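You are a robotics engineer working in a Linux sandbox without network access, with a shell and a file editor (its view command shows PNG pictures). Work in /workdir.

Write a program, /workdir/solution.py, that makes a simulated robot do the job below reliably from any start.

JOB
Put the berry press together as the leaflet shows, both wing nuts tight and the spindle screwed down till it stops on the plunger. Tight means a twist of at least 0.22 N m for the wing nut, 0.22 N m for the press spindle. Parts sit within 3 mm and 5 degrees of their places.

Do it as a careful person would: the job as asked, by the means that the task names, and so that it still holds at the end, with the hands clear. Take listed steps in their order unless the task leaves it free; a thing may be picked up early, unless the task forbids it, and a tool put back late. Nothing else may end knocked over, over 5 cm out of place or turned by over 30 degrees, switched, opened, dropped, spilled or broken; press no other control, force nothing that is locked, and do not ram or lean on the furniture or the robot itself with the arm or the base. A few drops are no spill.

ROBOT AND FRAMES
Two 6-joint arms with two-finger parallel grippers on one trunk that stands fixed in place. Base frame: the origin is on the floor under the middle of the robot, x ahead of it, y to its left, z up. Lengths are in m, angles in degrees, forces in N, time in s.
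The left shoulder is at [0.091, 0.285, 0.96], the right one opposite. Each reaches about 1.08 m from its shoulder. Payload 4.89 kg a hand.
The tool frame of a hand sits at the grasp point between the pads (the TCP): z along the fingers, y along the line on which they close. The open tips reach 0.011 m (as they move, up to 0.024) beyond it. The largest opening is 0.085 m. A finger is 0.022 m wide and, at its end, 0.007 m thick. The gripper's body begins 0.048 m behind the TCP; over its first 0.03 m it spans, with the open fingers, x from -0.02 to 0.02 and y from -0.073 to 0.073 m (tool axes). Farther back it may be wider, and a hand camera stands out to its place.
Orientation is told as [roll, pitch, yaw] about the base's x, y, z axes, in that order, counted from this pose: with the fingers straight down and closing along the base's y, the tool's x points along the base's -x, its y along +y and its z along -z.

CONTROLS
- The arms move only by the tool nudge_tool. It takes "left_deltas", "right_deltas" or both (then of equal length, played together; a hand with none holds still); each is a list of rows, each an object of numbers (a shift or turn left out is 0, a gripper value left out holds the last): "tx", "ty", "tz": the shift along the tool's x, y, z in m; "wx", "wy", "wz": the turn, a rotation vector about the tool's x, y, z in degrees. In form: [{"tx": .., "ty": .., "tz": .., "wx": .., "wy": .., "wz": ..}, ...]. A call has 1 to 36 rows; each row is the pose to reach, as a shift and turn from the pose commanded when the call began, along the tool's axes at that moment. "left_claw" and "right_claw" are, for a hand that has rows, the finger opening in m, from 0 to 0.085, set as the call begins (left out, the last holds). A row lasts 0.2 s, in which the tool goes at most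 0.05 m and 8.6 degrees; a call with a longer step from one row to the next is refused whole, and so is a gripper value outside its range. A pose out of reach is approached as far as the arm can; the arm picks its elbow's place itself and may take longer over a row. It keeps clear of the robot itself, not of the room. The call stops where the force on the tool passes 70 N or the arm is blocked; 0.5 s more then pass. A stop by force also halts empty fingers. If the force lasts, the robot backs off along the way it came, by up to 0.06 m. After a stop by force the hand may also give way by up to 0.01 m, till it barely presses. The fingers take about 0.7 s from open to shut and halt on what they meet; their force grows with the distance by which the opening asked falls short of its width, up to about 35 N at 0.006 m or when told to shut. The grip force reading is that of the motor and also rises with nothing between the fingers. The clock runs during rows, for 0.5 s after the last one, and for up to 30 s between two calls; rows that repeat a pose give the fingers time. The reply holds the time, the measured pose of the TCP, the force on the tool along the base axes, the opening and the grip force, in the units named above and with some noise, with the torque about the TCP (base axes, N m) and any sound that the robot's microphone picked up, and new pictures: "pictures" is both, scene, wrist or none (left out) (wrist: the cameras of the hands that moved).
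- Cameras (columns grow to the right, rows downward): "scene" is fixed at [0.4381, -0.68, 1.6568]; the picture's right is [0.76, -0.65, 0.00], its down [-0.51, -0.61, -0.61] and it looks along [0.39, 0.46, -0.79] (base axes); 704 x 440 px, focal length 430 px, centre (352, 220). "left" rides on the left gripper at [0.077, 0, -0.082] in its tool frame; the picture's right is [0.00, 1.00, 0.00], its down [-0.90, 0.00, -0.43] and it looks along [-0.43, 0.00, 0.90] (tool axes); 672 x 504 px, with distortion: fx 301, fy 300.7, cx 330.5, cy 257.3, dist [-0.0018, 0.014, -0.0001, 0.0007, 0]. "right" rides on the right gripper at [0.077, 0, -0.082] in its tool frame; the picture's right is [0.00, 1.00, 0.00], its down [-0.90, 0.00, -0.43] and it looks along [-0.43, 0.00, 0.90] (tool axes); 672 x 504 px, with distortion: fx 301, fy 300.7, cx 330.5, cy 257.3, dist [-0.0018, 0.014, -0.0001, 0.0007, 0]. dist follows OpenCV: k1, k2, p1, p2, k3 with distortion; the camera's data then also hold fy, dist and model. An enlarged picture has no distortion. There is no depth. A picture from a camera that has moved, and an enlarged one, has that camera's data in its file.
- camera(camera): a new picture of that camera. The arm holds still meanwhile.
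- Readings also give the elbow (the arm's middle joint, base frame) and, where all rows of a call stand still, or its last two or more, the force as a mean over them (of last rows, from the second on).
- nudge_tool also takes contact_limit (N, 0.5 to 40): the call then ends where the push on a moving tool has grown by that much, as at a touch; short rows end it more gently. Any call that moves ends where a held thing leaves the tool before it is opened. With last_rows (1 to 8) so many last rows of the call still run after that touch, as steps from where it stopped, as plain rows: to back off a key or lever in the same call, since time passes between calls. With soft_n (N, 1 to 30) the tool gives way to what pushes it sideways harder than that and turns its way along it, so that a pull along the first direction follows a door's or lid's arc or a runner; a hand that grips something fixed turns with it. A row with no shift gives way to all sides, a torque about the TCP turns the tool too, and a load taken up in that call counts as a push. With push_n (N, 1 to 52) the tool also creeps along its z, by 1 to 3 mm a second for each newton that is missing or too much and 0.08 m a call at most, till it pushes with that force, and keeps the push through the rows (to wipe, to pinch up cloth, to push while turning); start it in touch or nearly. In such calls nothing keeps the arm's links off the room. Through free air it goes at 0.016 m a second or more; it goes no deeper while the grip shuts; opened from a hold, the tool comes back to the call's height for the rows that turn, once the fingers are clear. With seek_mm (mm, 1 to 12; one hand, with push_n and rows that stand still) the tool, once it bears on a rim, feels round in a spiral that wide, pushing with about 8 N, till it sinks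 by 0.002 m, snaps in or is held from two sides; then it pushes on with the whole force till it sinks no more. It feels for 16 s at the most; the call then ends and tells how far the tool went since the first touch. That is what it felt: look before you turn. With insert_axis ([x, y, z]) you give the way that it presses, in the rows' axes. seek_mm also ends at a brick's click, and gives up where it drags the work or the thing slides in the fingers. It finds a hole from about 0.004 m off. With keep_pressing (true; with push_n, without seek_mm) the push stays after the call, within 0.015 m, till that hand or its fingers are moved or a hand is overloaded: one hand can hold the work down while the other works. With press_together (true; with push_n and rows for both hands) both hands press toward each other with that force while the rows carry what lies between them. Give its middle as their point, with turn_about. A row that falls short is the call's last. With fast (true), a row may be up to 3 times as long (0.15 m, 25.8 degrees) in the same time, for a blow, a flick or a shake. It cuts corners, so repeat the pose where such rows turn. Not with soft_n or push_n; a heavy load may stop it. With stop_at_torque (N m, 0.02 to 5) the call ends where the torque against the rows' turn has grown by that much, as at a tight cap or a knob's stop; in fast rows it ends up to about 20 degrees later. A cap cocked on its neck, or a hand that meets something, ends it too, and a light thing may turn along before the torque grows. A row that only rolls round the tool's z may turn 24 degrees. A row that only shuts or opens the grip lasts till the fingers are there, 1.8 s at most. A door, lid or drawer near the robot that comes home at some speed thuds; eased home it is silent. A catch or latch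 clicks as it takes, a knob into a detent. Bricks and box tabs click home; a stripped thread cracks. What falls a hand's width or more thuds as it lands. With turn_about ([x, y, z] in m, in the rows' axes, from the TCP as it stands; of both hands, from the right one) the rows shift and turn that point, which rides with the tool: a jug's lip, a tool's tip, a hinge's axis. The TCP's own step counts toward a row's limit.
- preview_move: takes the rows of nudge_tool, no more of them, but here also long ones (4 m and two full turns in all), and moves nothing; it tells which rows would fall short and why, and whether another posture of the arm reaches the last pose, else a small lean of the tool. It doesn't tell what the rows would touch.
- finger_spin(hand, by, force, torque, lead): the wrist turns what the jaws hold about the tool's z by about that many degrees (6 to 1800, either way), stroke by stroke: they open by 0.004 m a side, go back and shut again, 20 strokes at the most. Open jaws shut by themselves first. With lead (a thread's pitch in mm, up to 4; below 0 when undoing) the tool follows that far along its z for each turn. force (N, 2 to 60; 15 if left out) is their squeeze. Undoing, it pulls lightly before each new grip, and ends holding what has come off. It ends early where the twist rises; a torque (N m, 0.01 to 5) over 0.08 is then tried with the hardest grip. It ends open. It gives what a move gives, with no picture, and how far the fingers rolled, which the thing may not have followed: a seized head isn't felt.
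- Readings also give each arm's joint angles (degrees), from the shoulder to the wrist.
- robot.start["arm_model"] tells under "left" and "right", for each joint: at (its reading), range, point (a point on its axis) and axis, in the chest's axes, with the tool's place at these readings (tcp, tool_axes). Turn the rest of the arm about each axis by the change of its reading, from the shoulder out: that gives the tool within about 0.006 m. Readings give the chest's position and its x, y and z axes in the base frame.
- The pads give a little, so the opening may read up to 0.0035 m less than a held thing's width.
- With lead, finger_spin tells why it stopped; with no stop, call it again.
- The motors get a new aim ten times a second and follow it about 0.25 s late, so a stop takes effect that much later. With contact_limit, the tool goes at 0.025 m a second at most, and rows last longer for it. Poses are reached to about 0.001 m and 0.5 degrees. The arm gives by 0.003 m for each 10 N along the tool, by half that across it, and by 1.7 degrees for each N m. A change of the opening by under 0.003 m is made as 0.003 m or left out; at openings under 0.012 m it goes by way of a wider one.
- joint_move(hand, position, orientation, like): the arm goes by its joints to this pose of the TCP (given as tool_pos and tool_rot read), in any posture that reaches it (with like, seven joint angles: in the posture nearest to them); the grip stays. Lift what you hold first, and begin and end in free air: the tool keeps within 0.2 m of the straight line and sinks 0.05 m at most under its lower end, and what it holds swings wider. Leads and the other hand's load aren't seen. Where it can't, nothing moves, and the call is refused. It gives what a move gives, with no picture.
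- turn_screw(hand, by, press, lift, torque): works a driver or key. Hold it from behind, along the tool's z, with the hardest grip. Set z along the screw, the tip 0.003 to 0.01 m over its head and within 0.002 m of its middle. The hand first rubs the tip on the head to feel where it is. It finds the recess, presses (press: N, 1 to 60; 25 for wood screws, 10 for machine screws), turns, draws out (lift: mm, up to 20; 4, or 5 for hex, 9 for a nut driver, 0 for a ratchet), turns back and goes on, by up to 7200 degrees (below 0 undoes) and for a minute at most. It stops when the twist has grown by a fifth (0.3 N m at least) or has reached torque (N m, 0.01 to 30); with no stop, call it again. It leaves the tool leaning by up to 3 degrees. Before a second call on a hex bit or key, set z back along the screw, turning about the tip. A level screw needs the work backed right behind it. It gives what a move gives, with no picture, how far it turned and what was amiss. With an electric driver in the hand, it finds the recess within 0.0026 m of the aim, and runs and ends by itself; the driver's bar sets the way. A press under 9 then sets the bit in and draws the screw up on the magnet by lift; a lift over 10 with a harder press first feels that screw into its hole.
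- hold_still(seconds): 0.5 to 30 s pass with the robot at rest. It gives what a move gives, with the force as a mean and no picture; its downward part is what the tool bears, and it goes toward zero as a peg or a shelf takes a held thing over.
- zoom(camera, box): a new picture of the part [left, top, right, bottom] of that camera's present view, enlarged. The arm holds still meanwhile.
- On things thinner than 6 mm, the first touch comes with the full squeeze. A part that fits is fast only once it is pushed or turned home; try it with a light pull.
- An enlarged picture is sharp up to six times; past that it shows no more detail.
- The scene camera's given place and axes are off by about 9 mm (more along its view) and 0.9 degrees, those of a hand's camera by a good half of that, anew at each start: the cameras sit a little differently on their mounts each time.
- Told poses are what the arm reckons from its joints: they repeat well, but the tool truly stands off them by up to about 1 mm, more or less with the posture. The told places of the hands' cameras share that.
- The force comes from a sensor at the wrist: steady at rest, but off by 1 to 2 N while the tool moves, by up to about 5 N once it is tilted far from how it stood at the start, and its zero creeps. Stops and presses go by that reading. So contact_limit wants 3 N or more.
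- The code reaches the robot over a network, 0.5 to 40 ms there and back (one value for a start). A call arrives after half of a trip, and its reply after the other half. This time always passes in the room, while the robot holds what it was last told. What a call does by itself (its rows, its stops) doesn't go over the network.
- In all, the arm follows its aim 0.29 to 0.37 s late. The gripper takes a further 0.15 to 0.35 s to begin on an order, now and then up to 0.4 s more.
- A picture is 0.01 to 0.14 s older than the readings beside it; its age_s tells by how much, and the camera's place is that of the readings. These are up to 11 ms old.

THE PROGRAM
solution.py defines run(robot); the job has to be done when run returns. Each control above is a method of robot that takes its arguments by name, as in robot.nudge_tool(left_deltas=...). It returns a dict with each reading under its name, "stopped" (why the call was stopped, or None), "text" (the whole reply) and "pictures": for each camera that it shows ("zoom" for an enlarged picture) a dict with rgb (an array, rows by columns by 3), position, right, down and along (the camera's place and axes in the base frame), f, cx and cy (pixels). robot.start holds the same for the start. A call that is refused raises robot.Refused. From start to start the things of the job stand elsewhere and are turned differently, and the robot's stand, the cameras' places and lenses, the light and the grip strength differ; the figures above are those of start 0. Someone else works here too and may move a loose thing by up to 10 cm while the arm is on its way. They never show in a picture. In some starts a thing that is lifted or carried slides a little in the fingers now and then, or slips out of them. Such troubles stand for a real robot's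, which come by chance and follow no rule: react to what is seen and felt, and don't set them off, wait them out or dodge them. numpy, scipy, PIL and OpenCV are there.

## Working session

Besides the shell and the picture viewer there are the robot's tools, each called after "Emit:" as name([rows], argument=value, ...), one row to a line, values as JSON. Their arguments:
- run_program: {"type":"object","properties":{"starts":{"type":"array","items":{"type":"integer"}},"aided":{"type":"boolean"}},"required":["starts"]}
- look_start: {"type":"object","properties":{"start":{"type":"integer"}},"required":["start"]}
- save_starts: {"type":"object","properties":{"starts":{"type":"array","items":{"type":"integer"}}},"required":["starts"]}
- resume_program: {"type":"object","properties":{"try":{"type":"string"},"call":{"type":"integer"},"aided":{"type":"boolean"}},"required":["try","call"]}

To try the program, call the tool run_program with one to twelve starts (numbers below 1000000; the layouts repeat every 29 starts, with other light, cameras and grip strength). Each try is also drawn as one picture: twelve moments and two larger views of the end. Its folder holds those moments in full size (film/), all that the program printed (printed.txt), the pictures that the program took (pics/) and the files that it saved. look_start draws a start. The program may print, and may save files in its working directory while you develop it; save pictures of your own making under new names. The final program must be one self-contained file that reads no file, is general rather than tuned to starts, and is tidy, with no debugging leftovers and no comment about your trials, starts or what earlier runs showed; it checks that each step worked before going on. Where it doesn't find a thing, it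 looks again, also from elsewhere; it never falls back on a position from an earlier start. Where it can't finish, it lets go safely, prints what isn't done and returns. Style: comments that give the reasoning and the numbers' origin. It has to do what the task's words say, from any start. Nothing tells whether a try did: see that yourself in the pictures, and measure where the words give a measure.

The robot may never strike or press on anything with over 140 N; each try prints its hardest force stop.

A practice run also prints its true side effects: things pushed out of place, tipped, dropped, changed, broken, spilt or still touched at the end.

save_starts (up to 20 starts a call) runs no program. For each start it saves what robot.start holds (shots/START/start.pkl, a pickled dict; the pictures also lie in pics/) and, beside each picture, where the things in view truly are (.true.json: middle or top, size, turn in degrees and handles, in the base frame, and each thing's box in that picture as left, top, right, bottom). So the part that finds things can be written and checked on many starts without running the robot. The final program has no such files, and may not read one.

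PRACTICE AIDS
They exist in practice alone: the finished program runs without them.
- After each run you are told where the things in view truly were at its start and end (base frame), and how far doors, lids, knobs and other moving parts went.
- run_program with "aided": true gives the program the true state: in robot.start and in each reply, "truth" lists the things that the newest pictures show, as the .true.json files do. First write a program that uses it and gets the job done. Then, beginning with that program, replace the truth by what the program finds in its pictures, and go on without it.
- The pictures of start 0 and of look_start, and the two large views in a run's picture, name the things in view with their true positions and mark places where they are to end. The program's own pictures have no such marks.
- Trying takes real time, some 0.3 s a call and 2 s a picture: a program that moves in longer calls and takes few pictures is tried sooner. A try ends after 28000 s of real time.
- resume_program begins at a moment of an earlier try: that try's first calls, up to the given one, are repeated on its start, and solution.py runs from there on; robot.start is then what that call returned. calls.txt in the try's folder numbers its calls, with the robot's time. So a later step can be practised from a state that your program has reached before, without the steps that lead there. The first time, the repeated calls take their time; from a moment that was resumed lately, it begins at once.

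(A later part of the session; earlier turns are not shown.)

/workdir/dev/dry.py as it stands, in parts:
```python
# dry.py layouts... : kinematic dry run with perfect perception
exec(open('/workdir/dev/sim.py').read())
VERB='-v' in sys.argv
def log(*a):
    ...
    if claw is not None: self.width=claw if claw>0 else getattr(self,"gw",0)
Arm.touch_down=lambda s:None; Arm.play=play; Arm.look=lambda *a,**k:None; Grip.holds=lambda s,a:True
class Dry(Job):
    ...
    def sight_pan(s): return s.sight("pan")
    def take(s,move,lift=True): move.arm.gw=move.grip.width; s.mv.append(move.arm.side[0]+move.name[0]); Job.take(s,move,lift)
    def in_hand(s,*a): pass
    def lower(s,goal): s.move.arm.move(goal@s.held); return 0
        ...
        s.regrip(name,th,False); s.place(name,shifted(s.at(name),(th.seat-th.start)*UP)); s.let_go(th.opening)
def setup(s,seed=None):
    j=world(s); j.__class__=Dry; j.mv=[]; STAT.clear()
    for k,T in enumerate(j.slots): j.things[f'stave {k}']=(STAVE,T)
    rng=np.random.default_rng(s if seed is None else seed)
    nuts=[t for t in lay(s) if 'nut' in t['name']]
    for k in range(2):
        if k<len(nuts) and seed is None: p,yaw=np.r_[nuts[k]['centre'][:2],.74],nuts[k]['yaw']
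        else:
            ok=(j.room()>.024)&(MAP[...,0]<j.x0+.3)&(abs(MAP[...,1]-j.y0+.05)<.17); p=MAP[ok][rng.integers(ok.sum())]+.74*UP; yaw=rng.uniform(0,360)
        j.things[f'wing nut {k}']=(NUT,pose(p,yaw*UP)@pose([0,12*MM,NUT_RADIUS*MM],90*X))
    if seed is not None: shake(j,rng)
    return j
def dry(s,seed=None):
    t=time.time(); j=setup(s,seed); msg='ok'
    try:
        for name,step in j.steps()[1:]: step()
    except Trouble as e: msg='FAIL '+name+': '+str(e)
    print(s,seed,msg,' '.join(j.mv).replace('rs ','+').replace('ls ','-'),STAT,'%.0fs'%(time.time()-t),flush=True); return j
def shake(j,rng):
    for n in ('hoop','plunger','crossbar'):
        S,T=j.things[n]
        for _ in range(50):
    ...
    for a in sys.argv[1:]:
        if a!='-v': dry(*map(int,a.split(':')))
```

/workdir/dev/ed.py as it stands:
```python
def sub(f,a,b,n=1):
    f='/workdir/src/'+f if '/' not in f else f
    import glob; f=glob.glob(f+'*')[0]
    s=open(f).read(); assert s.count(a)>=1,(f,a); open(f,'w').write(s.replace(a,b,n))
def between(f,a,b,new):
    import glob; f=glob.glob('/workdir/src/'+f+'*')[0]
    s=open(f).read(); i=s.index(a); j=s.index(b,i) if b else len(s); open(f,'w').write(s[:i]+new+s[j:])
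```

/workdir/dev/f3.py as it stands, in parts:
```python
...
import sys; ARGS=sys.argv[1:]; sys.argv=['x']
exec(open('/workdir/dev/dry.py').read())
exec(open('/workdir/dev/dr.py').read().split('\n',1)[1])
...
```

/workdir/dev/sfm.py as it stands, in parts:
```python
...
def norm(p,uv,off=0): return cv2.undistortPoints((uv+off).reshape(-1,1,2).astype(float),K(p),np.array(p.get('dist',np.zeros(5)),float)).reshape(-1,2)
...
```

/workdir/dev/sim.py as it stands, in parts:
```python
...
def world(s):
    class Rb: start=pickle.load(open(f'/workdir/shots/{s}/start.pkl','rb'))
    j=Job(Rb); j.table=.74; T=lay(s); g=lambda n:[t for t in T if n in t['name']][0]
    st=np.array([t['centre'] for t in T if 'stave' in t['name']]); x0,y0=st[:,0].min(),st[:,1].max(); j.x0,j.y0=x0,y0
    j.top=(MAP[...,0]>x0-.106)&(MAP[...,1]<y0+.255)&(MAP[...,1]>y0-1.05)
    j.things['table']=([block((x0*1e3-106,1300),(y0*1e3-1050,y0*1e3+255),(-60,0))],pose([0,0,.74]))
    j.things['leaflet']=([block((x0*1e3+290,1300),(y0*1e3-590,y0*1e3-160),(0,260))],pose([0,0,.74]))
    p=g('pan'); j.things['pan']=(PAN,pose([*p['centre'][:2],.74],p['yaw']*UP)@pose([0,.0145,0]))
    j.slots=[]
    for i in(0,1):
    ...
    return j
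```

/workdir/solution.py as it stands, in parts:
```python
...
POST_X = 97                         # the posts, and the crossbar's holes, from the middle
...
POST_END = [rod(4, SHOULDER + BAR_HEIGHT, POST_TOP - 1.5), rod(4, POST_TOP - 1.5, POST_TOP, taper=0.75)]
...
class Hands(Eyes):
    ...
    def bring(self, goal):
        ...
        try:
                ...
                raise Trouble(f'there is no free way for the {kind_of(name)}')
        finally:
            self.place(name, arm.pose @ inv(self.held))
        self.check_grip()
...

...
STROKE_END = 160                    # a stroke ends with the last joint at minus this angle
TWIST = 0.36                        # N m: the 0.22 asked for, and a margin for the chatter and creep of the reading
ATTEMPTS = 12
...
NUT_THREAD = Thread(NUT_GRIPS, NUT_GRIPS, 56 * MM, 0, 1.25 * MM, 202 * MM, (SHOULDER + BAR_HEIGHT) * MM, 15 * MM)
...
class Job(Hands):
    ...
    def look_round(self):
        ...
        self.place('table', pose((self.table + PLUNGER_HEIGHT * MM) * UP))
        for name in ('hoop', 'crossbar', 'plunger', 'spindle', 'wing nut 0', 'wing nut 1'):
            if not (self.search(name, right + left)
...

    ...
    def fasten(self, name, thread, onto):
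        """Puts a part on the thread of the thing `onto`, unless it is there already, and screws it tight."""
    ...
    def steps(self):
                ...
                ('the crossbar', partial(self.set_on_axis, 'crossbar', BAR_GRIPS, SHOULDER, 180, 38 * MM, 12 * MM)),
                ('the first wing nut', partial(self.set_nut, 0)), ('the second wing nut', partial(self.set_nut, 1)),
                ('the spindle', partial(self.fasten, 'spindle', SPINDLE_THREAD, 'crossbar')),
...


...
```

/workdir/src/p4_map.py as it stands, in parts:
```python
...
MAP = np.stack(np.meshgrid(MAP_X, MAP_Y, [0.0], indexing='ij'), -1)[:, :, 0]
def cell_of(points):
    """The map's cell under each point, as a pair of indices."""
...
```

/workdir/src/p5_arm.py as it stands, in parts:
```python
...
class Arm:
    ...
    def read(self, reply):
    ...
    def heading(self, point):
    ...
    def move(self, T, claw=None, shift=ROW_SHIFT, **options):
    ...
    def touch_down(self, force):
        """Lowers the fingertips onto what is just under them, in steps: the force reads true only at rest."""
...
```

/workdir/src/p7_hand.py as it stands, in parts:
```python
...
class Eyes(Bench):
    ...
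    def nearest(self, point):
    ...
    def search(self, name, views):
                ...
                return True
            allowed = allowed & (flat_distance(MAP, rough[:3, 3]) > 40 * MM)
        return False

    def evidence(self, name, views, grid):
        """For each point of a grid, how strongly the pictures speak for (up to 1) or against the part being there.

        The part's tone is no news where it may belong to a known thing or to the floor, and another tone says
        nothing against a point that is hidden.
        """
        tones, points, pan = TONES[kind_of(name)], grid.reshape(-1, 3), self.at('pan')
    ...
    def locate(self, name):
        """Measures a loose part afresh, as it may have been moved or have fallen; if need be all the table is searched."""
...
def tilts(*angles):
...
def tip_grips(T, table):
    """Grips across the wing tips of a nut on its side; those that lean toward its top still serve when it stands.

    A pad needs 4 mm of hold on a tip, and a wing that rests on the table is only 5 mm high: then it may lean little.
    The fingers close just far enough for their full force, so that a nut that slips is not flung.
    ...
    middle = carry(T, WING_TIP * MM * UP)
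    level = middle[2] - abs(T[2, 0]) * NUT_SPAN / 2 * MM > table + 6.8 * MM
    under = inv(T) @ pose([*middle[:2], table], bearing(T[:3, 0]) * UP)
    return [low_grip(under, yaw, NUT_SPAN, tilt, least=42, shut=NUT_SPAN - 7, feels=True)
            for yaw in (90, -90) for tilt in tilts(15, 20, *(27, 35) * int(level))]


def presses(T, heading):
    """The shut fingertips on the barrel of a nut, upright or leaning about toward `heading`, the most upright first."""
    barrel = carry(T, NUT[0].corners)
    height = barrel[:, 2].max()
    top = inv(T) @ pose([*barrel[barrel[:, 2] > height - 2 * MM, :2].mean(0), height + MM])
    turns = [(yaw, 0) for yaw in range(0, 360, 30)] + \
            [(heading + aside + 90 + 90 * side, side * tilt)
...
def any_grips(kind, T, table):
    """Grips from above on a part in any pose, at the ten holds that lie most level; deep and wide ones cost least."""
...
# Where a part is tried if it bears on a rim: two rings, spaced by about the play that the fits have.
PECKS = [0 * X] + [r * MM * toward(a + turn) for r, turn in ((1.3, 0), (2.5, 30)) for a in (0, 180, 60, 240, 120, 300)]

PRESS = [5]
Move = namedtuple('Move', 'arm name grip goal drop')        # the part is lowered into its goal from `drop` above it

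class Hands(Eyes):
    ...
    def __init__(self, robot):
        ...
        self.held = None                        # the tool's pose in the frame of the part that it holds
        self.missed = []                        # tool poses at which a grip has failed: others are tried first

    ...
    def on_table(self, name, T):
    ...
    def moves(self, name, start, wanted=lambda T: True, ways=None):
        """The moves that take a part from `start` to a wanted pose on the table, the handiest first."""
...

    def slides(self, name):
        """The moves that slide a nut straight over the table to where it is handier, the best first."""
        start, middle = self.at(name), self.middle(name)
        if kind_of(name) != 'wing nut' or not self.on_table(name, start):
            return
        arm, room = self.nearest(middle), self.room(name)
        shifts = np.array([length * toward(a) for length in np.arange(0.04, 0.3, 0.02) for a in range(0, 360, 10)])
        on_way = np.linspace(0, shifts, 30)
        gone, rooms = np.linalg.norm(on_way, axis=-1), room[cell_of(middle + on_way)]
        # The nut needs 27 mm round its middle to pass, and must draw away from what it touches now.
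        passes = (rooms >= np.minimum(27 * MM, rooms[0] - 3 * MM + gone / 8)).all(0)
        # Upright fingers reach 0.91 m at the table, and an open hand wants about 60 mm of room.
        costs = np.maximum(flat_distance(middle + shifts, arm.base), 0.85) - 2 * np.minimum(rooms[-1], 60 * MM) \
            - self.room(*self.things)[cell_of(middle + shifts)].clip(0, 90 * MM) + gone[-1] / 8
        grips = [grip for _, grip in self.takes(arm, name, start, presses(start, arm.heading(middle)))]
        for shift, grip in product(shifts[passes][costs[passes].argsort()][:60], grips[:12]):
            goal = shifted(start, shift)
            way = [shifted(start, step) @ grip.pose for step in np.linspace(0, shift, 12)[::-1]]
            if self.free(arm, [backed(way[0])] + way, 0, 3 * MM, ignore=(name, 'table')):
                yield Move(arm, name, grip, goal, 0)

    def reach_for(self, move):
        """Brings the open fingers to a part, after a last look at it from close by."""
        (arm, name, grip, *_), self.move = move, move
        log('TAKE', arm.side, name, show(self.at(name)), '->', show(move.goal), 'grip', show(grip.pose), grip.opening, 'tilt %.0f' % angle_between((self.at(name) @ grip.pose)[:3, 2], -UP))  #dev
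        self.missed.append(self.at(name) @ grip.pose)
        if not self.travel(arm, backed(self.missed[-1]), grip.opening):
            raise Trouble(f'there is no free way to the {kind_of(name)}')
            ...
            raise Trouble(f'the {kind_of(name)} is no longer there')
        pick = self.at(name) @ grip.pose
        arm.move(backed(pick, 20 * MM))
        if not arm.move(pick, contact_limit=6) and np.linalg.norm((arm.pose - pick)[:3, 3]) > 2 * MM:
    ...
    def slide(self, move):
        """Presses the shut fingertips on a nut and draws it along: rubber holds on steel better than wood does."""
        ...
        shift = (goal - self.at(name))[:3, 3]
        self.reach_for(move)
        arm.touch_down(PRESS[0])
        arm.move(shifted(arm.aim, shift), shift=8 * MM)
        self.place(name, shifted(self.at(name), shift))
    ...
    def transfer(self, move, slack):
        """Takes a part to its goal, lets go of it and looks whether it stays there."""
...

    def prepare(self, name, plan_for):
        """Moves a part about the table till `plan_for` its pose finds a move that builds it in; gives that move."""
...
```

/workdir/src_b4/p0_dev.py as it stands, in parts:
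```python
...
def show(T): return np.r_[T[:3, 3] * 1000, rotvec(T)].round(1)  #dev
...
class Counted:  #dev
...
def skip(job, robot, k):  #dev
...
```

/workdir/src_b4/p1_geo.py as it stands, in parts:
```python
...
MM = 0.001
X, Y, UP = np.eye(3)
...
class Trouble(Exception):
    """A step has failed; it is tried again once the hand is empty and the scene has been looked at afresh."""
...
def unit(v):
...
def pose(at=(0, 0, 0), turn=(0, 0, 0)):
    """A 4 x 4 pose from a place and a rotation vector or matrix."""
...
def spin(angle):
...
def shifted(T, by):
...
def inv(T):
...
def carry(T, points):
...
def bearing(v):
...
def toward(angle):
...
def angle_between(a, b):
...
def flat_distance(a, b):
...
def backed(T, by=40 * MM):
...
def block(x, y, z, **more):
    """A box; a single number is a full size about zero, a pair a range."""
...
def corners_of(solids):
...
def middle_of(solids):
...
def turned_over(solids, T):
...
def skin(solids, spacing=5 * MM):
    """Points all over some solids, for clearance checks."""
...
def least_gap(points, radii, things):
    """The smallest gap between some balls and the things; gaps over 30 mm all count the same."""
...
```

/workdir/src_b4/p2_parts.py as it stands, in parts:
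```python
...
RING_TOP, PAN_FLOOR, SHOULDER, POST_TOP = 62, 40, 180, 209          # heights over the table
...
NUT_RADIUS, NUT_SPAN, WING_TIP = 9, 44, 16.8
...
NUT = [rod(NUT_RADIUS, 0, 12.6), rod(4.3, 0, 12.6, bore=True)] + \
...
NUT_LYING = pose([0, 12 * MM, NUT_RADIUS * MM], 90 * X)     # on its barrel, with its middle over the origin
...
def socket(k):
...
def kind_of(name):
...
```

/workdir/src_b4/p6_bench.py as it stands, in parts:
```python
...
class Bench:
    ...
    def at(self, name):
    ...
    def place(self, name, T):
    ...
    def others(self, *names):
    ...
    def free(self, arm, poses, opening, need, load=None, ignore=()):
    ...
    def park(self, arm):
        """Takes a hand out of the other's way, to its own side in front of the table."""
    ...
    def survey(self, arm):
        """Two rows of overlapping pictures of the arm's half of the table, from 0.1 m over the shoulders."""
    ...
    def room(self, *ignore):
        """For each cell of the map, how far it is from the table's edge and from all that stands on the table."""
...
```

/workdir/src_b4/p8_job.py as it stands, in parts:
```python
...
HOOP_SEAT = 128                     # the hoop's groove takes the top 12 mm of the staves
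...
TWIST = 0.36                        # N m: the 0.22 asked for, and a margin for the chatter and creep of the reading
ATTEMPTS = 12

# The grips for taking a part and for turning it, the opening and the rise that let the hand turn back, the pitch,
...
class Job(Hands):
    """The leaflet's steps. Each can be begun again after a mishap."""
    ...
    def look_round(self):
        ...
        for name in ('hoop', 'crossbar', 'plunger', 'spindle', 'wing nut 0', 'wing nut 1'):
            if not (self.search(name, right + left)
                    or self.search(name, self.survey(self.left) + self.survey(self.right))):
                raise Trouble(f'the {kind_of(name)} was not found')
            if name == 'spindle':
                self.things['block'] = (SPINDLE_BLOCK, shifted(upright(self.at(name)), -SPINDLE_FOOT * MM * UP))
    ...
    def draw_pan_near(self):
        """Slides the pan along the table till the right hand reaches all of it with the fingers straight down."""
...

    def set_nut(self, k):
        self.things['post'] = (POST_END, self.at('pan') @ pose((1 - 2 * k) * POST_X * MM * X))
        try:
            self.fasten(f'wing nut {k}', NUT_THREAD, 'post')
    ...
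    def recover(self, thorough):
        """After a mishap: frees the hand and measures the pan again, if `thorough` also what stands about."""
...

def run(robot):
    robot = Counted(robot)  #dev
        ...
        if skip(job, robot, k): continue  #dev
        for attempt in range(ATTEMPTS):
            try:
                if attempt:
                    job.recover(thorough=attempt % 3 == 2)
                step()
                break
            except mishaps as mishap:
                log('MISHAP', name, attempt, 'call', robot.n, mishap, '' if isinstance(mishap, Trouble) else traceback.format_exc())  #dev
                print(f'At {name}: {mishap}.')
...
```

```bash
cd /workdir; for s in 16 18; do grep "RESULT\|MISHAP\|NONE" runs/034_start$s/log.txt | cut -c1-140 | sed 's/RESULT //'; echo; done; grep -A12 -m1 "TAKE" runs/034_start18/log.txt | cut -c1-170 | sed 's/  */ /g'
```

```text
0 tilt 0 N 5 way 94 len 120 got 118 side 0 lean 86 roll -13 -> lean 88 roll 2 turn -3
1 tilt 0 N 5 way 129 len 40 got 35 side 1 lean 93 roll 3 -> lean 91 roll -16 turn -0
MISHAP the wing nut is no longer there 
1 tilt 0 N 5 way -90 len 40 got 32 side 2 lean 91 roll -16 -> lean 93 roll 14 turn 0
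0 tilt 20 N 7 way 53 len 60 got 58 side -1 lean 90 roll -17 -> lean 89 roll -17 turn -1
1 tilt 50 N 7 way -89 len 60 got 62 side 4 lean 93 roll 14 -> lean 92 roll 0 turn 1
0 tilt 20 N 7 way 120 len 60 got 2 side -7 lean 89 roll -17 -> lean 120 roll 0 turn 2
1 tilt 20 N 7 way -132 len 60 got 14 side -8 lean 92 roll 0 -> lean 1 roll -0 turn 47
0 tilt 0 N 3 way 73 len 60 got 9 side -3 lean 120 roll 0 -> lean 88 roll -19 turn -7
1 tilt 36 N 3 way -66 len 60 got 57 side 1 lean 1 roll -0 -> lean 1 roll 0 turn -1
0 tilt 0 N 3 way 106 len 60 got 59 side -1 lean 88 roll -19 -> lean 87 roll -17 turn -1
1 tilt 36 N 3 way 69 len 60 got 59 side -0 lean 1 roll 0 -> lean 0 roll -0 turn -2
0 tilt 20 N 3 way -23 len 60 got 59 side -0 lean 87 roll -17 -> lean 87 roll -17 turn 0
MISHAP the fingers met something at the wing nut 
0 tilt 20 N 3 way -170 len 60 got -0 side -1 lean 87 roll -17 -> lean 90 roll -17 turn 1
1 tilt 36 N 7 way 165 len 60 got 60 side 32 lean 0 roll -0 -> lean 87 roll -17 turn -33
0 tilt 36 N 3 way 9 len 60 got 58 side -1 lean 90 roll -17 -> lean 87 roll -17 turn -1
1 tilt 50 N 7 way -176 len 60 got 15 side -5 lean 87 roll -17 -> lean 88 roll 17 turn 1

0 tilt 0 N 5 way -174 len 60 got 57 side -2 lean 89 roll 15 -> lean 89 roll 15 turn 0
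1 tilt 36 N 5 way 104 len 40 got 3 side -1 lean 90 roll 1 -> lean 88 roll -17 turn -0
0 tilt 0 N 5 way 116 len 40 got 32 side -0 lean 89 roll 15 -> lean 89 roll -17 turn 0
NONE wing nut 1
0 tilt 20 N 7 way 137 len 60 got 55 side -0 lean 89 roll -17 -> lean 88 roll -17 turn -1
NONE wing nut 1
0 tilt 20 N 7 way -44 len 60 got 15 side 5 lean 88 roll -17 -> lean 90 roll 19 turn 0
NONE wing nut 1
0 tilt 0 N 3 way -161 len 60 got 57 side -2 lean 90 roll 19 -> lean 89 roll 16 turn 2
NONE wing nut 1
0 tilt 20 N 3 way -1 len 60 got 60 side -0 lean 89 roll 16 -> lean 89 roll 16 turn -0
NONE wing nut 1
0 tilt 20 N 3 way 92 len 60 got 8 side -1 lean 89 roll 16 -> lean 90 roll -17 turn -1
NONE wing nut 1
0 tilt 0 N 3 way 105 len 60 got 59 side -0 lean 90 roll -17 -> lean 89 roll -17 turn -1
NONE wing nut 1
0 tilt 20 N 7 way 19 len 60 got 59 side 1 lean 89 roll -17 -> lean 89 roll -17 turn 0
NONE wing nut 1
0 tilt 20 N 7 way -122 len 60 got 6 side 0 lean 89 roll -17 -> lean 87 roll 18 turn 0
NONE wing nut 1
0 tilt 36 N 3 way 118 len 60 got 51 side 1 lean 87 roll 18 -> lean 91 roll -17 turn -4
NONE wing nut 1
0 tilt 36 N 7 way -132 len 60 got 2 side -2 lean 91 roll -17 -> lean 87 roll 19 turn -3
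NONE wing nut 1
0 tilt 0 N 7 way 27 len 60 got 59 side 1 lean 87 roll 19 -> lean 90 roll 17 turn -1
NONE wing nut 1
0 tilt 0 N 3 way -143 len 60 got 56 side -0 lean 90 roll 17 -> lean 92 roll 16 turn 0
NONE wing nut 1
0 tilt 20 N 7 way -123 len 60 got 9 side -0 lean 92 roll 16 -> lean 90 roll -17 turn -0
NONE wing nut 1
0 tilt 0 N 3 way -17 len 60 got 59 side 1 lean 90 roll -17 -> lean 89 roll -17 turn -0

TAKE left wing nut 0 [770.4 238.2 749. 89.1 -8.3 15. ] -> [760. 297.3 749. 89.1 -8.3 15. ] grip [ 8.7 33. 6.7 -20.3 -121.6 120.8] 0.0 tilt 0
 r #76 t154 [ 421.4 -621. 941.4] err [ 1.4 -1. 1.6] [-0. 0.3 0.2] F [ 0. 0.4 -0.1] Tz 0.000 w 85.3 
 l #77 t156 [419.4 619.3 938.9] err [-0.1 -0.5 -0.5] [-0. -0.1 0. ] F [-0.4 0.1 -0.4] Tz 0.000 w 0.0 c0 
 l #78 t161 [771.1 232.1 821.4] err [ 0.3 0.1 -1.7] [-0.1 0. -0.1] F [-0.8 0.5 -0.1] Tz 0.010 w 0.0 
refit wing nut 0 39 [770.4 238.1 749. 89. -8.5 14.7] moved [ 0. -0.1 -0. ] 0.67
 l #80 t162 [770.9 232.1 803.8] err [0.1 0.1 0.6] [-0.1 0. 0.2] F [-0.6 0.8 -0.2] Tz 0.020 w 0.0 
 l #81 t163 [770.7 231.8 783.6] err [-0.1 -0.2 0.4] [-0.1 0. 0.2] F [-0.3 0.5 0. ] Tz 0.020 w 0.0 {'contact_limit': 6} 
 l #82 t164 [770.8 231.8 783.6] err [ 0.1 -0.1 0.2] [-0. 0. 0.1] F [-0.3 0.5 0. ] Tz 0.020 w 0.0 
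 l #83 t166 [770.7 231.9 782.5] err [-0. 0. 0.1] [-0. 0. 0.1] F [-0.1 0.5 0.7] Tz 0.010 w 0.0 
 l #84 t167 [770.9 232. 781.3] err [ 0.2 0.1 -0.1] [-0. 0. 0.1] F [0.3 0.4 0. ] Tz 0.020 w 0.0 
 l #85 t168 [770.9 232. 780.9] err [0.2 0.1 0.5] [-0. 0. 0.1] F [0.1 0.5 1.5] Tz 0.000 w 0.0 
 l #86 t170 [770.9 232. 780.8] err [0.2 0.1 1.4] [-0. 0. 0.1] F [-0.2 0.5 2.5] Tz 0.010 w 0.0 
 l #87 t171 [770.9 231.9 780.8] err [0.2 0. 2.4] [-0. 0. 0.1] F [-0.7 0.5 4.6] Tz 0.020 w 0.0 
```

```bash
cd /workdir; grep "^wing nut\|^leaflet\|^candidate wing\|^pan" runs/034_start18/log.txt | cut -c1-120; cat > /tmp/e.py <<'E'
exec(open('/workdir/dev/ed.py').read())
sub('p7','''    height = barrel[:, 2].max()
    top = inv(T) @ pose([*barrel[barrel[:, 2] > height - 2 * MM, :2].mean(0), height + MM])
''','''    ridge = barrel[barrel[:, 2] > barrel[:, 2].max() - 2 * MM]
    top = inv(T) @ pose([*ridge[:, :2].mean(0), carry(T, corners_of(NUT))[:, 2].max()])
''')
sub('p7','np.linspace(0, shift, 12)[::-1]]','np.linspace(shift, -LAG * unit(shift), 12)]')
sub('p7','def reach_for(self, move):','def reach_for(self, move, aside=0 * X):')
sub('p7','        pick = self.at(name) @ grip.pose\n','        pick = shifted(self.at(name) @ grip.pose, aside)\n')
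sub('p7','''        self.reach_for(move)
        arm.touch_down(PRESS[0])
''','''        self.reach_for(move, -LAG * unit(shift))
        arm.touch_down(4)
''')
sub('p7','PRESS = [5]\n','''# A nut may roll by 35 degrees before it slides, so the fingertips are set that far behind the top of its barrel.
LAG = 4.5 * MM
EFFORT = 24                         # what a step may cost before it is given up: 1 for a move, 2 for a mishap

''')
sub('p7','PECKS = [0 * X] + [r * MM * toward(a + turn) for r, turn in ((1.3, 0), (2.5, 30)) for a in (0, 180, 60, 240, 120, 300)]\n\n','PECKS = [0 * X] + [r * MM * toward(a + turn) for r, turn in ((1.3, 0), (2.5, 30)) for a in (0, 180, 60, 240, 120, 300)]\n')
sub('p7',"        self.missed = []  ","        self.effort = 0                         # spent on the step in hand\n        self.missed = []  ")
between('p7','    def prepare(self, name, plan_for):',None,'''    def next_move(self, name, ready):
        """A move that makes a part ready, or ready for that; else one that at least betters its posture or place."""
        solids, start = self.things[name]
        starts = [start, turned_over(solids, start)] if kind_of(name) == 'stave' and start[2, 2] < 0.8 else [start]
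        last_move = lambda T: next(self.moves(name, T, ready), None)
        last_but_one = lambda T: next((m for m in islice(self.moves(name, T), 120) if last_move(m.goal)), None)
        any_move = lambda T: next(self.moves(name, T), None) if T[2, 2] < 0.99 else None
        for search, T in product((last_move, last_but_one, any_move), starts):
            if move := search(T):
                self.place(name, T)
                return move
        posture = NUT_LYING if kind_of(name) == 'wing nut' else start
        last_resort = self.moves(name, start, lambda T: flat_distance(T[:3, 3], start[:3, 3]) > 50 * MM,
                                 [(any_grips(kind_of(name), start, self.table), posture)])
        return next(chain(self.slides(name), last_resort), None)

    def prepare(self, name, plan_for):
        """Moves a part about the table till `plan_for` its pose finds a move that builds it in; gives that move."""
        ready = lambda T: T[2, 2] > 0.99 and plan_for(T)
        while not (move := ready(self.at(name))):
            self.effort += 1
            if self.effort > EFFORT or not (move := self.next_move(name, ready)):
                raise Trouble(f'the {kind_of(name)} could not be brought to hand')
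            if move.drop:
                self.transfer(move, 14 * MM)                # a stave on the rim of a slot would be 18 mm short
            else:
                self.slide(move)
            self.locate(name)
        return move

''')
sub('p7','Move = namedtuple(\'Move\', \'arm name grip goal drop\')        # the part is lowered into its goal from `drop` above it','# The part is lowered into its goal from `drop` above it; without a drop it stays on what bears it.\nMove = namedtuple(\'Move\', \'arm name grip goal drop\')')
sub('p8','ATTEMPTS = 12\n','')
sub('p8','''        for attempt in range(ATTEMPTS):
            try:
                if attempt:
                    job.recover(thorough=attempt % 3 == 2)
                step()
                break
            except mishaps as mishap:
''','''        job.effort = 0
        for attempt in takewhile(lambda _: job.effort < EFFORT, count()):
            try:
                if attempt:
                    job.recover(thorough=attempt % 3 == 2)
                step()
                break
            except mishaps as mishap:
                job.effort += 2
''')
E
python /tmp/e.py; head -22 src/p1_geo.py; grep -n "count\b" src/*.py | cut -c1-110 | head -30
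```

```text
candidate wing nut 0 [770. 224.] 0.52
candidate wing nut 1 [990.  -2.] 0.49
pan [ 800.  -207.7  739.9   -0.    -0.  -177.7]
leaflet [  0.    0.  739.9   0.    0.    0. ]
wing nut 0 [770.4 238.2 749.   89.1  -8.3  15. ]
wing nut 1 [ 997.2  -12.6  749.1   25.  -112.6 -112.5]
"""Assembles the berry press in the leaflet's order: staves, top hoop, plunger, crossbar, wing nuts, spindle.

All parts are found with the hand cameras: first by colour, then by fitting a solid model of the part to its
edges. The right hand builds; the left hand brings it what lies beyond its reach. Units are m, N and degrees.
"""
from collections import namedtuple
from contextlib import suppress
from functools import lru_cache, partial
from itertools import islice, product
from operator import itemgetter

import cv2
import numpy as np
from scipy.optimize import least_squares
from scipy.sparse.csgraph import dijkstra
from scipy.spatial.transform import Rotation

MM = 0.001
X, Y, UP = np.eye(3)
first = itemgetter(0)


src/p1_geo.py:127:                count = int(np.clip(np.linalg.norm(b - a) / (1.5 * MM), 1, 14 + np.linalg.no
src/p1_geo.py:128:                edges += [np.r_[a + (b - a) * (k + .5) / count, unit(b - a), i, other, creas
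src/p1_geo.py:168:    count = 24 if radius < 10 else 48 if radius < 50 else 72
src/p1_geo.py:169:    a = np.arange(count) * 2 * np.pi / count
src/p1_geo.py:200:def filling(solids, count):
src/p1_geo.py:203:    points = np.random.default_rng(0).uniform(corners.min(0), corners.max(0), (50 * count, 3
src/p1_geo.py:204:    return points[within(solids, points)][:count]
src/p1_geo.py:229:    """The smallest gap between some balls and the things; gaps over 30 mm all count the sam
src/p3_view.py:22:        """Takes the camera's true seat (shift and turn in its own axes) into account."""
src/p3_view.py:101:    """T shifted and turned about its own origin by six numbers that count along `axes`."""
src/p4_map.py:38:    Steep views count most. Where they count little more than `scant` in all, the map fades.
src/p4_map.py:123:def likely_poses(solids, grid, score, count):
src/p4_map.py:154:        if len(found) < count and all(abs(carry(T, body) - carry(S, body)).max() > size / 6 
src/p5_arm.py:81:        count = int(max(np.linalg.norm(b[:3, 3] - a[:3, 3]) / shift, sweep / turn)) + 1
src/p5_arm.py:82:        mix = lambda u, v, k: u + (v - u) * k / count
src/p5_arm.py:85:                     for k in range(count + 1)]
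src/p5_arm.py:88:            count += 1 + count // 5
src/p5_arm.py:128:        # Rows count from the pose last commanded, which is not told. Reckoning it from the 
src/p6_bench.py:155:            count, labels = cv2.connectedComponents(solid)
src/p6_bench.py:156:            return [labels == k for k in range(1, count)]
src/p7_hand.py:12:    """The share of its edges that a model must match to count as found.
src/p8_job.py:347:        for attempt in takewhile(lambda _: job.effort < EFFORT, count()):
```

```bash
cd /workdir; cat > /tmp/e.py <<'E'
exec(open('/workdir/dev/ed.py').read())
sub('p1','import islice, product','import chain, islice, product')
between('p8','def run(robot):',None,'''def persevere(job, name, step, mishaps):
    """Tries a step till it works or has cost too much; tells whether it worked."""
    job.effort = attempt = 0
    while job.effort < EFFORT:
        try:
            if attempt:
                job.recover(thorough=attempt % 3 == 2)
            step()
            return True
        except mishaps as mishap:
            log('MISHAP', name, attempt, 'call', job.right.robot.n, mishap, '' if isinstance(mishap, Trouble) else traceback.format_exc())  #dev
            print(f'At {name}: {mishap}.')
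            job.effort, attempt = job.effort + 2, attempt + 1
    return False


def run(robot):
    robot = Counted(robot)  #dev
    job, mishaps = Job(robot), (Trouble, ValueError, robot.Refused)     # ValueError: there was nothing to choose from
    steps = job.steps()
    for k, (name, step) in enumerate(steps):
        if skip(job, robot, k): continue  #dev
        if not persevere(job, name, step, mishaps):
            for clear in (job.empty_hand, lambda: job.park(job.busy)):
                with suppress(*mishaps):
                    clear()
            print('Gave up. Not done:', ', '.join(name for name, _ in steps[k:-1]) or name)
            return
    print('The press is assembled.')
''')
sub('p7','''            allowed = allowed & (flat_distance(MAP, rough[:3, 3]) > 40 * MM)
        return False
''','''            allowed = allowed & (flat_distance(MAP, rough[:3, 3]) > 40 * MM)
            del self.things[name]
        return False

    def find(self, name):
        """Looks all over the table for a part that isn't known yet."""
        if name not in self.things and not self.search(name, self.survey(self.left) + self.survey(self.right)):
            raise Trouble(f'the {kind_of(name)} was not found')
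''')
sub('p8','''            if not (self.search(name, right + left)
                    or self.search(name, self.survey(self.left) + self.survey(self.right))):
                raise Trouble(f'the {kind_of(name)} was not found')
''','''            # A nut that the staves hide is looked for again when they are gone.
            if not self.search(name, right + left) and kind_of(name) != 'wing nut':
                self.find(name)
''')
sub('p8','''    def set_nut(self, k):
''','''    def set_nut(self, k):
        self.find(f'wing nut {k}')
''')
sub('/workdir/dev/sim.py',"block((x0*1e3+290,1300),(y0*1e3-590,y0*1e3-160),(0,260))","block((x0*1e3+{10:360,18:330}.get(s,300),1300),(-380,80),(0,260))")
between('/workdir/dev/dry.py'[8:].replace('/dev/','../dev/') if 0 else '../dev/dry.py',"    nuts=[t for t","    if seed is not None: shake","""    for k,c in enumerate(NUTS.get(s,NUTS[4])):
        for n in range(2000):
            p=np.r_[np.array(c)*MM,.74]+(0 if seed is None or seed%2 else rng.uniform(0,.1)*toward(rng.uniform(0,360)))+rng.normal(0,n*1e-5,3)*[1,1,0]
            T=pose(p,rng.uniform(0,360)*UP)@[NUT_LYING@spin(17.5),NUT_LYING@spin(-17.5),NUT_LYING,pose([0,10*MM,14.2*MM],120.8*X),turned_over(NUT,np.eye(4))][rng.choice(5,p=[.4,.4,.1,.07,.03])]
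            if least_gap(carry(T,skin(NUT)),0,j.others('table'))>.001 and flat_distance(p,j.nearest(p).base)<1.065 and p[0]>j.x0-.085: break
        j.things[f'wing nut {k}']=(NUT,T)
""")
sub('/workdir/dev/dry.py',"def setup(","""NUTS={0:((1016,194),(680,190)),1:((964,92),(892,52)),2:((686,286),(1010,208)),3:((925,21),(983,234)),4:((919,308),(903,87)),5:((986,136),(936,14)),6:((1040,208),(800,102)),7:((1020,192),(808,38)),8:((734,396),(940,194)),9:((915,68),(1066,120)),10:((864,132),(1022,38)),11:((798,365),(676,79)),12:((813,32),(799,182)),13:((950,328),(1080,125)),14:((758,292),(934,136)),15:((680,356),(962,154)),16:((867,387),(712,257)),17:((948,26),(768,64)),18:((770,224),(990,-2)),19:((830,316),(932,58)),20:((684,12),(798,108)),21:((934,54),(1012,-200)),22:((984,142),(750,184)),23:((902,166),(818,366)),24:((938,-20),(758,-28)),25:((940,12),(962,90)),26:((802,-18),(928,34)),27:((832,288),(632,120))}
def setup(""")
sub('/workdir/dev/dry.py',"Arm.touch_down=lambda s:None","Arm.touch_down=lambda *a:None")
sub('/workdir/dev/dry.py',"    def in_hand(s,*a): pass","""    def slide(s,move): move.arm.gw=0; s.mv.append(move.arm.side[0]+'~%.0f'%(move.grip.cost*5)); Job.slide(s,move)
    def locate(s,name):
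        if 'nut' in name and 150<angle_between(s.at(name)[:3,2],UP)<160: T=s.at(name); s.place(name,pose([*T[:2,3],.74],bearing(T[:3,0])*UP)@pose([0,10*MM,14.2*MM],120.8*X)); s.fallen.pop(name,0)
        Job.locate(s,name)
    def in_hand(s,*a): pass""")
sub('/workdir/dev/dry.py',"s.mv.append(move.arm.side[0]+move.name[0])","s.mv.append(move.arm.side[0]+move.name[0]+('%.0f/%.0f'%(move.grip.width*1e3,angle_between((s.at(move.name)@move.grip.pose)[:3,2],-UP)) if 'nut' in move.name else ''))")
sub('/workdir/dev/dry.py',"for name,step in j.steps()[1:]: step()","""for name,step in j.steps()[1:]:
            j.effort=0
            if QUICK and 'nut' not in name:
                if name=='stave 1': build(j)
                continue
            step()""")
sub('/workdir/dev/dry.py',"def dry(","""QUICK='-n' in sys.argv
def build(j):
    j.draw_pan_near(); P=j.at('pan')
    for k in range(12): j.place(f'stave {k}',P@socket(k)); j.done.append(f'stave {k}')
    for n,h in (('hoop',HOOP_SEAT),('plunger',PAN_FLOOR),('crossbar',SHOULDER)): j.place(n,P@pose(h*MM*UP)); j.done.append(n)
def dry(""")
sub('/workdir/dev/dry.py',"if a!='-v': dry","if a[0]!='-': dry")
E
python /tmp/e.py; export OMP_NUM_THREADS=1; (timeout 550 python dev/dry.py -n $(seq 0 2 28) > /tmp/d0 2>&1 &  timeout 550 python dev/dry.py -n $(seq 1 2 27) > /tmp/d1 2>&1; wait); cat /tmp/d0 /tmp/d1 | sed "s/{.*}//;s/None //" | cut -c1-200
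```

```text
0 ok l~20 lw44/15 rw18/0 rw44/0 rw44/15 rw18/0  17s
2 ok lw44/15 rw18/0 l~20 l~0 l~0 lw44/15 rw18/0  8s
4 ok l~0 lw44/15 rw18/0 lw44/15 rw18/0  16s
6 ok lw18/30 r~0 rw44/15 rw44/15 rw18/0 l~0 rw44/15 rw18/0  22s
8 ok lw44/20 rw18/0 l~0 lw44/15 rw18/0  7s
10 ok l~0 l~0 lw44/15 rw44/0 rw18/0 l~36 lw44/20 rw44/15 rw18/0  19s
12 ok l~0 l~0 lw44/15 rw18/0 rw44/15 rw18/0  9s
14 ok rw44/20 rw18/0 l~12 lw44/15 rw18/0  9s
16 ok lw44/15 rw18/0 l~0 rw18/30 rw44/0 rw44/15 rw18/0  20s
18 ok l~0 lw44/0 rw44/15 rw18/0 lw24/30 rw44/35 rw18/0  14s
20 ok rw44/15 rw18/0 l~0 lw44/15 rw18/0  9s
22 ok lw44/15 rw18/0 l~0 lw44/15 rw18/15 rw18/0  13s
24 FAIL the first wing nut: the wing nut could not be brought to hand r~50 r~0 r~0 r~0 r~0 r~0 r~0 r~0 r~0 r~0 r~0 r~0 r~0 r~0 r~0 r~0 r~0 r~12 r~0 r~0 r~12 r~0 r~0 r~0  13s
26 ok rw44/15 rw18/0 l~12 lw44/15 rw18/15 rw18/0  13s
28 ok lw44/15 rw18/0 lw44/20 rw18/0  7s
1 ok l~20 lw44/15 rw18/0 lw44/15 rw18/0  9s
3 ok lw44/15 rw18/0 lw44/15 rw18/0  6s
5 ok l~20 l~0 l~0 lw44/15 rw18/0 rw18/45 rw44/0 rw44/15 rw18/0  16s
7 ok l~20 l~0 lw44/15 rw18/15 rw18/0 lw44/15 rw44/15 rw18/0  23s
9 ok lw44/15 rw18/0 l~44 lw44/15 rw18/0  6s
11 ok lw44/15 rw18/0 rw44/15 rw18/0  9s
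13 ok l~0 l~0 l~0 lw44/15 rw18/0 lw18/45 l~0 rw44/15 rw44/15 rw18/0  25s
15 ok lw44/20 rw18/0 lw44/15 rw18/0  6s
17 ok l~20 lw44/15 rw18/0 l~0 rw44/15 rw18/0  9s
19 ok lw44/15 rw18/0 lw44/15 rw44/15 rw18/0  9s
21 ok l~12 l~0 lw44/15 rw44/0 rw18/0 r~55 rw44/15 rw18/0  18s
23 ok l~0 l~0 lw44/15 rw18/0 l~0 lw44/15 rw18/0  7s
25 ok l~20 r~12 lw44/20 rw18/0 l~12 l~0 lw44/15 rw18/0  13s
27 ok lw44/0 rw44/15 rw18/0 rw44/0 rw44/15 rw18/0  9s
```

```bash
cd /workdir; export OMP_NUM_THREADS=1; python dev/dry.py -n -v 24 | grep "TAKE" | head -5 | cut -c1-150|sed 's/  */ /g'; python dev/dry.py -n -v 13 | grep "TAKE" | head -4 | cut -c1-150|sed 's/  */ /g'
```

```text
TAKE right wing nut 0 [938.48 -31.99 749. -20.67 118.43 119.16] -> [ 904.28 -125.96 749. -20.67 118.43 119.16] grip [ 0.79 33.89 11.88 
TAKE right wing nut 0 [ 904.28 -125.96 749. -20.67 118.43 119.16] -> [904.28 -85.96 749. -20.67 118.43 119.16] grip [-9.57 31.58 6.3 89.57 1
TAKE right wing nut 0 [904.28 -85.96 749. -20.67 118.43 119.16] -> [ 904.28 -125.96 749. -20.67 118.43 119.16] grip [-9.57 31.58 6.3 89.57 1
TAKE right wing nut 0 [ 904.28 -125.96 749. -20.67 118.43 119.16] -> [904.28 -85.96 749. -20.67 118.43 119.16] grip [-9.57 31.58 6.3 83.18 3
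TAKE right wing nut 0 [904.28 -85.96 749. -20.67 118.43 119.16] -> [ 904.28 -125.96 749. -20.67 118.43 119.16] grip [-9.57 31.58 6.3 83.18 3
TAKE left wing nut 0 [938.03 327.14 749. 80.52 63.61 84.88] -> [892.07 365.7 749. 80.52 63.61 84.88] grip [ 9.57 31.58 6.3 83.3 56.
TAKE left wing nut 0 [892.07 365.7 749. 80.52 63.61 84.88] -> [885.12 405.1 749. 80.52 63.61 84.88] grip [ 9.57 31.58 6.3 83.3 56.
TAKE left wing nut 0 [885.12 405.1 749. 80.52 63.61 84.88] -> [847.53 391.42 749. 80.52 63.61 84.88] grip [ 9.57 31.58 6.3 83.3 56.
TAKE left wing nut 0 [847.53 391.42 749. 80.52 63.61 84.88] -> [ 670. -250. 740. 0. 0. 90.] grip [ 4.67 14.81 18.2 94.5 69.29 -72
```

```bash
cd /workdir; cat > /tmp/e.py <<'E'
exec(open('/workdir/dev/ed.py').read())
between('p7','    def slides(self, name):','    def reach_for(','''    def slides(self, name):
        """The moves that slide a nut straight over the table: to where it can be taken, else to where it is handier."""
        start, middle, arms = self.at(name), self.middle(name), (self.left, self.right)
        if kind_of(name) != 'wing nut' or not self.on_table(name, start):
            return
        shifts = np.array([length * toward(a) for length in np.arange(0.04, 0.34, 0.02) for a in range(0, 360, 10)])
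        on_way, ends = np.linspace(0, shifts, 30), middle + shifts
        gone, rooms = np.linalg.norm(on_way, axis=-1), self.room(name)[cell_of(middle + on_way)]
        edge = self.room(*self.things)[cell_of(ends)]
        # The nut needs 27 mm round its middle to pass, and must draw away from what it touches now.
        passes = (rooms >= np.minimum(27 * MM, rooms[0] - 3 * MM + gone / 8)).all(0) & (edge > 50 * MM)
        # Fingers that lean back reach 0.85 m, an open hand wants 60 mm of room, and places tried before were no good.
        costs = np.min([flat_distance(ends, arm.base) for arm in arms], 0).clip(0.83) + gone[-1] / 8 \\
            - 2 * rooms[-1].clip(0, 60 * MM) - edge.clip(0, 90 * MM) \\
            + sum(0.1 * (flat_distance(ends, T[:3, 3]) < 50 * MM) for T in self.missed)
        goals = [shifted(start, shift) for shift in shifts[passes][costs[passes].argsort()][:150]]
        takes = sorted(((worth, arm, grip) for arm in arms
                        for worth, grip in self.takes(arm, name, start, presses(start, arm.heading(middle)))[:10]),
                       key=first, reverse=True)
        for goal in chain((T for T in goals if next(self.moves(name, T), None)), goals) if takes else ():
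            shift = (goal - start)[:3, 3]
            for _, arm, grip in takes:
                way = [shifted(start, step) @ grip.pose for step in np.linspace(shift, -LAG * unit(shift), 12)]
                if self.free(arm, [backed(way[0])] + way, 0, 3 * MM, ignore=(name, 'table')):
                    yield Move(arm, name, grip, goal, 0)

''')
sub('p7',"    level = middle[2] - abs(T[2, 0]) * NUT_SPAN / 2 * MM > table + 6.8 * MM\n","")
sub('p7',"tilts(15, 20, *(27, 35) * int(level))","tilts(15, 20)")
sub('p7',"is only 5 mm high: then it may lean little.","is only 5 mm high: so it may lean little.")
E
python /tmp/e.py; export OMP_NUM_THREADS=1; (timeout 550 python dev/dry.py -n $(seq 0 2 28) > /tmp/d0 2>&1 &  timeout 550 python dev/dry.py -n $(seq 1 2 27) > /tmp/d1 2>&1; wait); cat /tmp/d0 /tmp/d1 | sed "s/{.*}//;s/None //;s/ rw18.0/./g;s/w44/t/g" | cut -c1-200
```

```text
0 ok l~20 lt/15. rt/0 rt/15.  19s
2 ok lt/15. l~20 lt/15.  7s
4 ok l~0 lt/15. lt/15.  17s
6 ok lw18/30 rw40/45 rt/15. l~0 rt/20.  23s
8 ok lt/20. l~0 lt/15.  8s
10 ok l~0 l~0 lt/15 rt/0. l~36 lt/20 rt/15.  20s
12 ok r~0 lt/15. rt/15.  9s
14 ok rt/20. l~12 lt/15.  9s
16 ok lt/15. l~0 rw18/30 rt/0 rt/15.  21s
18 ok l~0 lt/0 rt/15. l~36 lt/15.  13s
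20 ok rt/15. l~0 lt/15.  8s
22 ok lt/15. l~0 lt/15 rw18/15.  13s
24 ok l~20 lt/15. rt/15.  8s
26 ok rt/15. l~12 lt/15 rw18/15.  14s
28 ok lt/15. lt/20.  8s
1 ok l~20 lt/15. lt/15.  9s
3 ok lt/15. lt/15.  7s
5 ok l~20 lt/15. rw18/45 rt/0 rt/15.  16s
7 ok l~20 lt/15 rw18/15. lt/15 rt/15.  24s
9 ok lt/15. l~44 lt/15.  6s
11 ok lt/15. rt/15.  9s
13 ok l~0 lt/15. lw18/45 rw40/30 rt/15.  24s
15 ok lt/20. lt/15.  6s
17 ok l~20 lt/15. l~0 rt/15.  9s
19 ok lt/15. lt/15 rt/15.  9s
21 ok l~12 l~0 lt/15 rt/0. r~55 rt/15.  19s
23 ok l~0 lt/15. l~0 lt/15.  7s
25 ok l~20 l~20 rt/20. l~12 lt/15.  10s
27 ok lt/0 rt/15. rt/0 rt/15.  9s
```

```bash
cd /workdir; export OMP_NUM_THREADS=1; python dev/dry.py -n -v 6 | grep "TAKE" | head -3 | cut -c1-220|sed 's/  */ /g'; sed -n '/^def dry/,/^def shake/p' dev/dry.py
```

```text
TAKE left wing nut 0 [1040. 208. 763.5 69.15 166.19 0. ] -> [717.52 -64.3 762.35 43.93 163.95 36.35] grip [ 5.73 0. -12.16 0. -30. -0. ] 0.026000000000000002 tilt 30
TAKE right wing nut 0 [712.52 -72.96 754.2 37.51 139.99 79.52] -> [ 720. -368.25 749. 90. 0. 0. ] grip [ 4.02 20.21 14.18 81.05 85.88 -84.36] 0.048299999999999996 tilt 45
TAKE right wing nut 0 [ 720. -368.25 749. 90. 0. 0. ] -> [ 720. -380. 740. 0. 0. 90.] grip [ 0. 15.52 18.2 80.18 80.18 -61.52] 0.054 tilt 15
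def dry(s,seed=None):
    t=time.time(); j=setup(s,seed); msg='ok'
    try:
        for name,step in j.steps()[1:]:
            j.effort=0
            if QUICK and 'nut' not in name:
                if name=='stave 1': build(j)
                continue
            step()
    except Trouble as e: msg='FAIL '+name+': '+str(e)
    print(s,seed,msg,' '.join(j.mv).replace('rs ','+').replace('ls ','-'),STAT,'%.0fs'%(time.time()-t),flush=True); return j
def shake(j,rng):
```

```bash
cd /workdir; export OMP_NUM_THREADS=1; cat > /tmp/a.py <<'E'
import sys; sys.argv=['x','-n']
exec(open('/workdir/dev/dry.py').read())
j=setup(6); build(j); n='wing nut 0'; T=pose([.71252,-.07296,.7542],[37.51,139.99,79.52]); j.place(n,T)
print(angle_between(T[:3,2],UP), j.on_table(n,T), show(j.at('pan')), j.room(n)[cell_of(j.middle(n))])
for arm in (j.left,j.right): print(len(j.takes(arm,n,T,presses(T,arm.heading(T[:3,3])))), [(g.cost) for _,g in j.takes(arm,n,T,tip_grips(T,.74))])
print(next(j.slides(n),None) is None, next(j.moves(n,T),None) is None)
j.fallen[n]=T
print(j.next_move(n,lambda T:False)[2].width)
E
python /tmp/a.py
```

```text
120.80325314021125 True [ 780.67 -205.45  740.     -0.     -0.   -177.  ] 0.035150398
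90 []
64 []
True True
0.040299999999999996
```

```bash
cd /workdir; export OMP_NUM_THREADS=1; sed -i 's/\.all(0) & (edge > 50 \* MM)/.all(0) \& (edge > 40 * MM)/' src/p7_hand.py; (timeout 560 python dev/dry.py -n $(for s in $(seq 0 27); do echo $s:$((2*s+100)); done) > /tmp/d0 2>&1 &  timeout 560 python dev/dry.py -n $(for s in $(seq 0 27); do echo $s:$((2*s+201)); done) > /tmp/d1 2>&1; wait); cat /tmp/d0 /tmp/d1 | sed "s/{.*}//;s/None //;s/ rw18.0/./g;s/w44/t/g" | grep "FAIL\|w[234][0-9]\|Err\|~.*~.*~" | cut -c1-200; wc -l /tmp/d0 /tmp/d1
```

```text
5 110 ok l~28 lt/15. l~20 l~0 lt/15.  7s
9 118 ok rw40/55 rt/0 rt/15. l~50 lt/15.  18s
11 122 FAIL stave 1: the pan is out of reach and hemmed in   0s
25 150 FAIL stave 1: the pan is out of reach and hemmed in   0s
3 207 ok lt/15. lw40/30 rt/0 rt/15.  35s
17 235 FAIL stave 1: the pan is out of reach and hemmed in   0s
25 251 ok l~20 l~36 l~36 l~36 l~44 l~28 l~12 l~28 l~28 l~28 lt/15. l~20 lt/15.  30s
  28 /tmp/d0
  28 /tmp/d1
  56 total
```

```bash
cd /workdir; export OMP_NUM_THREADS=1; cat > /tmp/a.py <<'E'
import sys; sys.argv=['x','-n']
exec(open('/workdir/dev/dry.py').read())
j=setup(25,251); build(j); n='wing nut 0'; T=j.at(n)
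for k in ('pan','rack 1','wing nut 0','wing nut 1'): print(k,show(j.at(k)))
for i in range(6):
    m=next(j.slides(n)); print((carry(m.goal,middle_of(NUT))*1000).round(), m.grip.cost*5, next(j.moves(n,m.goal),None) is not None); j.missed.append(j.at(n)@m.grip.pose); j.place(n,m.goal)
E
python /tmp/a.py
```

```text
pan [ 799.99 -140.64  740.      0.      0.    -90.  ]
rack 1 [870. 155. 740.   0.   0.  90.]
wing nut 0 [931.36   3.67 749.    25.59 100.63  88.28]
wing nut 1 [ 958.55   78.51  749.    -37.3  -121.27 -126.88]
[940. -28. 749.] 20.0 False
[960. -63. 749.] 36.0 False
[856.  -3. 749.] 36.0 False
[994. -27. 749.] 36.0 False
[987.  12. 749.] 44.0 False
[926.  64. 749.] 28.0 False
```

```bash
cd /workdir; export OMP_NUM_THREADS=1; cat > /tmp/e.py <<'E'
exec(open('/workdir/dev/ed.py').read())
between('p8','    def set_nut(self, k):','        finally:\n            del self.things[\'post\']','''    def handy(self, name):
        """Whether a part can be taken where it lies, or after one slide."""
        poses = chain([self.at(name)], (move.goal for move in islice(self.slides(name), 1)))
        return any(next(self.moves(name, T), None) for T in poses)

    def set_nut(self, side):
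        """Screws a nut onto one of the posts: the one already in work, else one that the other doesn't hem in."""
        loose = [name for name in NUTS if name not in self.done]
        for name in loose:
            self.find(name)
        name = next(chain((name for name in loose if name in self.fallen), filter(self.handy, loose), loose))
        self.things['post'] = (POST_END, self.at('pan') @ pose(side * POST_X * MM * X))
        try:
            self.fasten(name, NUT_THREAD, 'post')
''')
sub('p8',"partial(self.set_nut, 0)), ('the second wing nut', partial(self.set_nut, 1))","partial(self.set_nut, 1)), ('the second wing nut', partial(self.set_nut, -1))")
sub('p8',"'spindle', 'wing nut 0', 'wing nut 1'):","'spindle', *NUTS):")
sub('p8',"TWIST = 0.36 ","NUTS = ('wing nut 0', 'wing nut 1')\nTWIST = 0.36 ")
E
python /tmp/e.py; (python dev/dry.py -n 25:251 24 21 > /tmp/d0 &  python dev/dry.py 13 > /tmp/d1; wait); cat /tmp/d0 /tmp/d1| sed "s/{.*}//;s/None //;s/ rw18.0/./g;s/w44/t/g"; python dev/build.py final; awk 'length>120{print FILENAME":"FNR": "length}' solution.py | wc -l; python -m pyflakes solution.py 2>&1 | head; python dev/build.py
```

```text
2136 lines
13
python3.13: No module named pyflakes
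2206 lines
Traceback (most recent call last):
  File "/workdir/dev/dry.py", line 68, in <module>
    if a[0]!='-': dry(*map(int,a.split(':')))
                  ~~~^^^^^^^^^^^^^^^^^^^^^^^^
  File "/workdir/dev/dry.py", line 57, in dry
    step()
    ~~~~^^
  File "<string>", line 2147, in set_nut
  File "<string>", line 1295, in find
  File "<string>", line 1282, in search
  File "<string>", line 1254, in spot
  File "<string>", line 337, in kind_of
AttributeError: 'int' object has no attribute 'rstrip'
Traceback (most recent call last):
  File "/workdir/dev/dry.py", line 68, in <module>
    if a[0]!='-': dry(*map(int,a.split(':')))
                  ~~~^^^^^^^^^^^^^^^^^^^^^^^^
  File "/workdir/dev/dry.py", line 57, in dry
    step()
    ~~~~^^
  File "<string>", line 2147, in set_nut
  File "<string>", line 1295, in find
  File "<string>", line 1282, in search
  File "<string>", line 1254, in spot
  File "<string>", line 337, in kind_of
AttributeError: 'int' object has no attribute 'rstrip'
```

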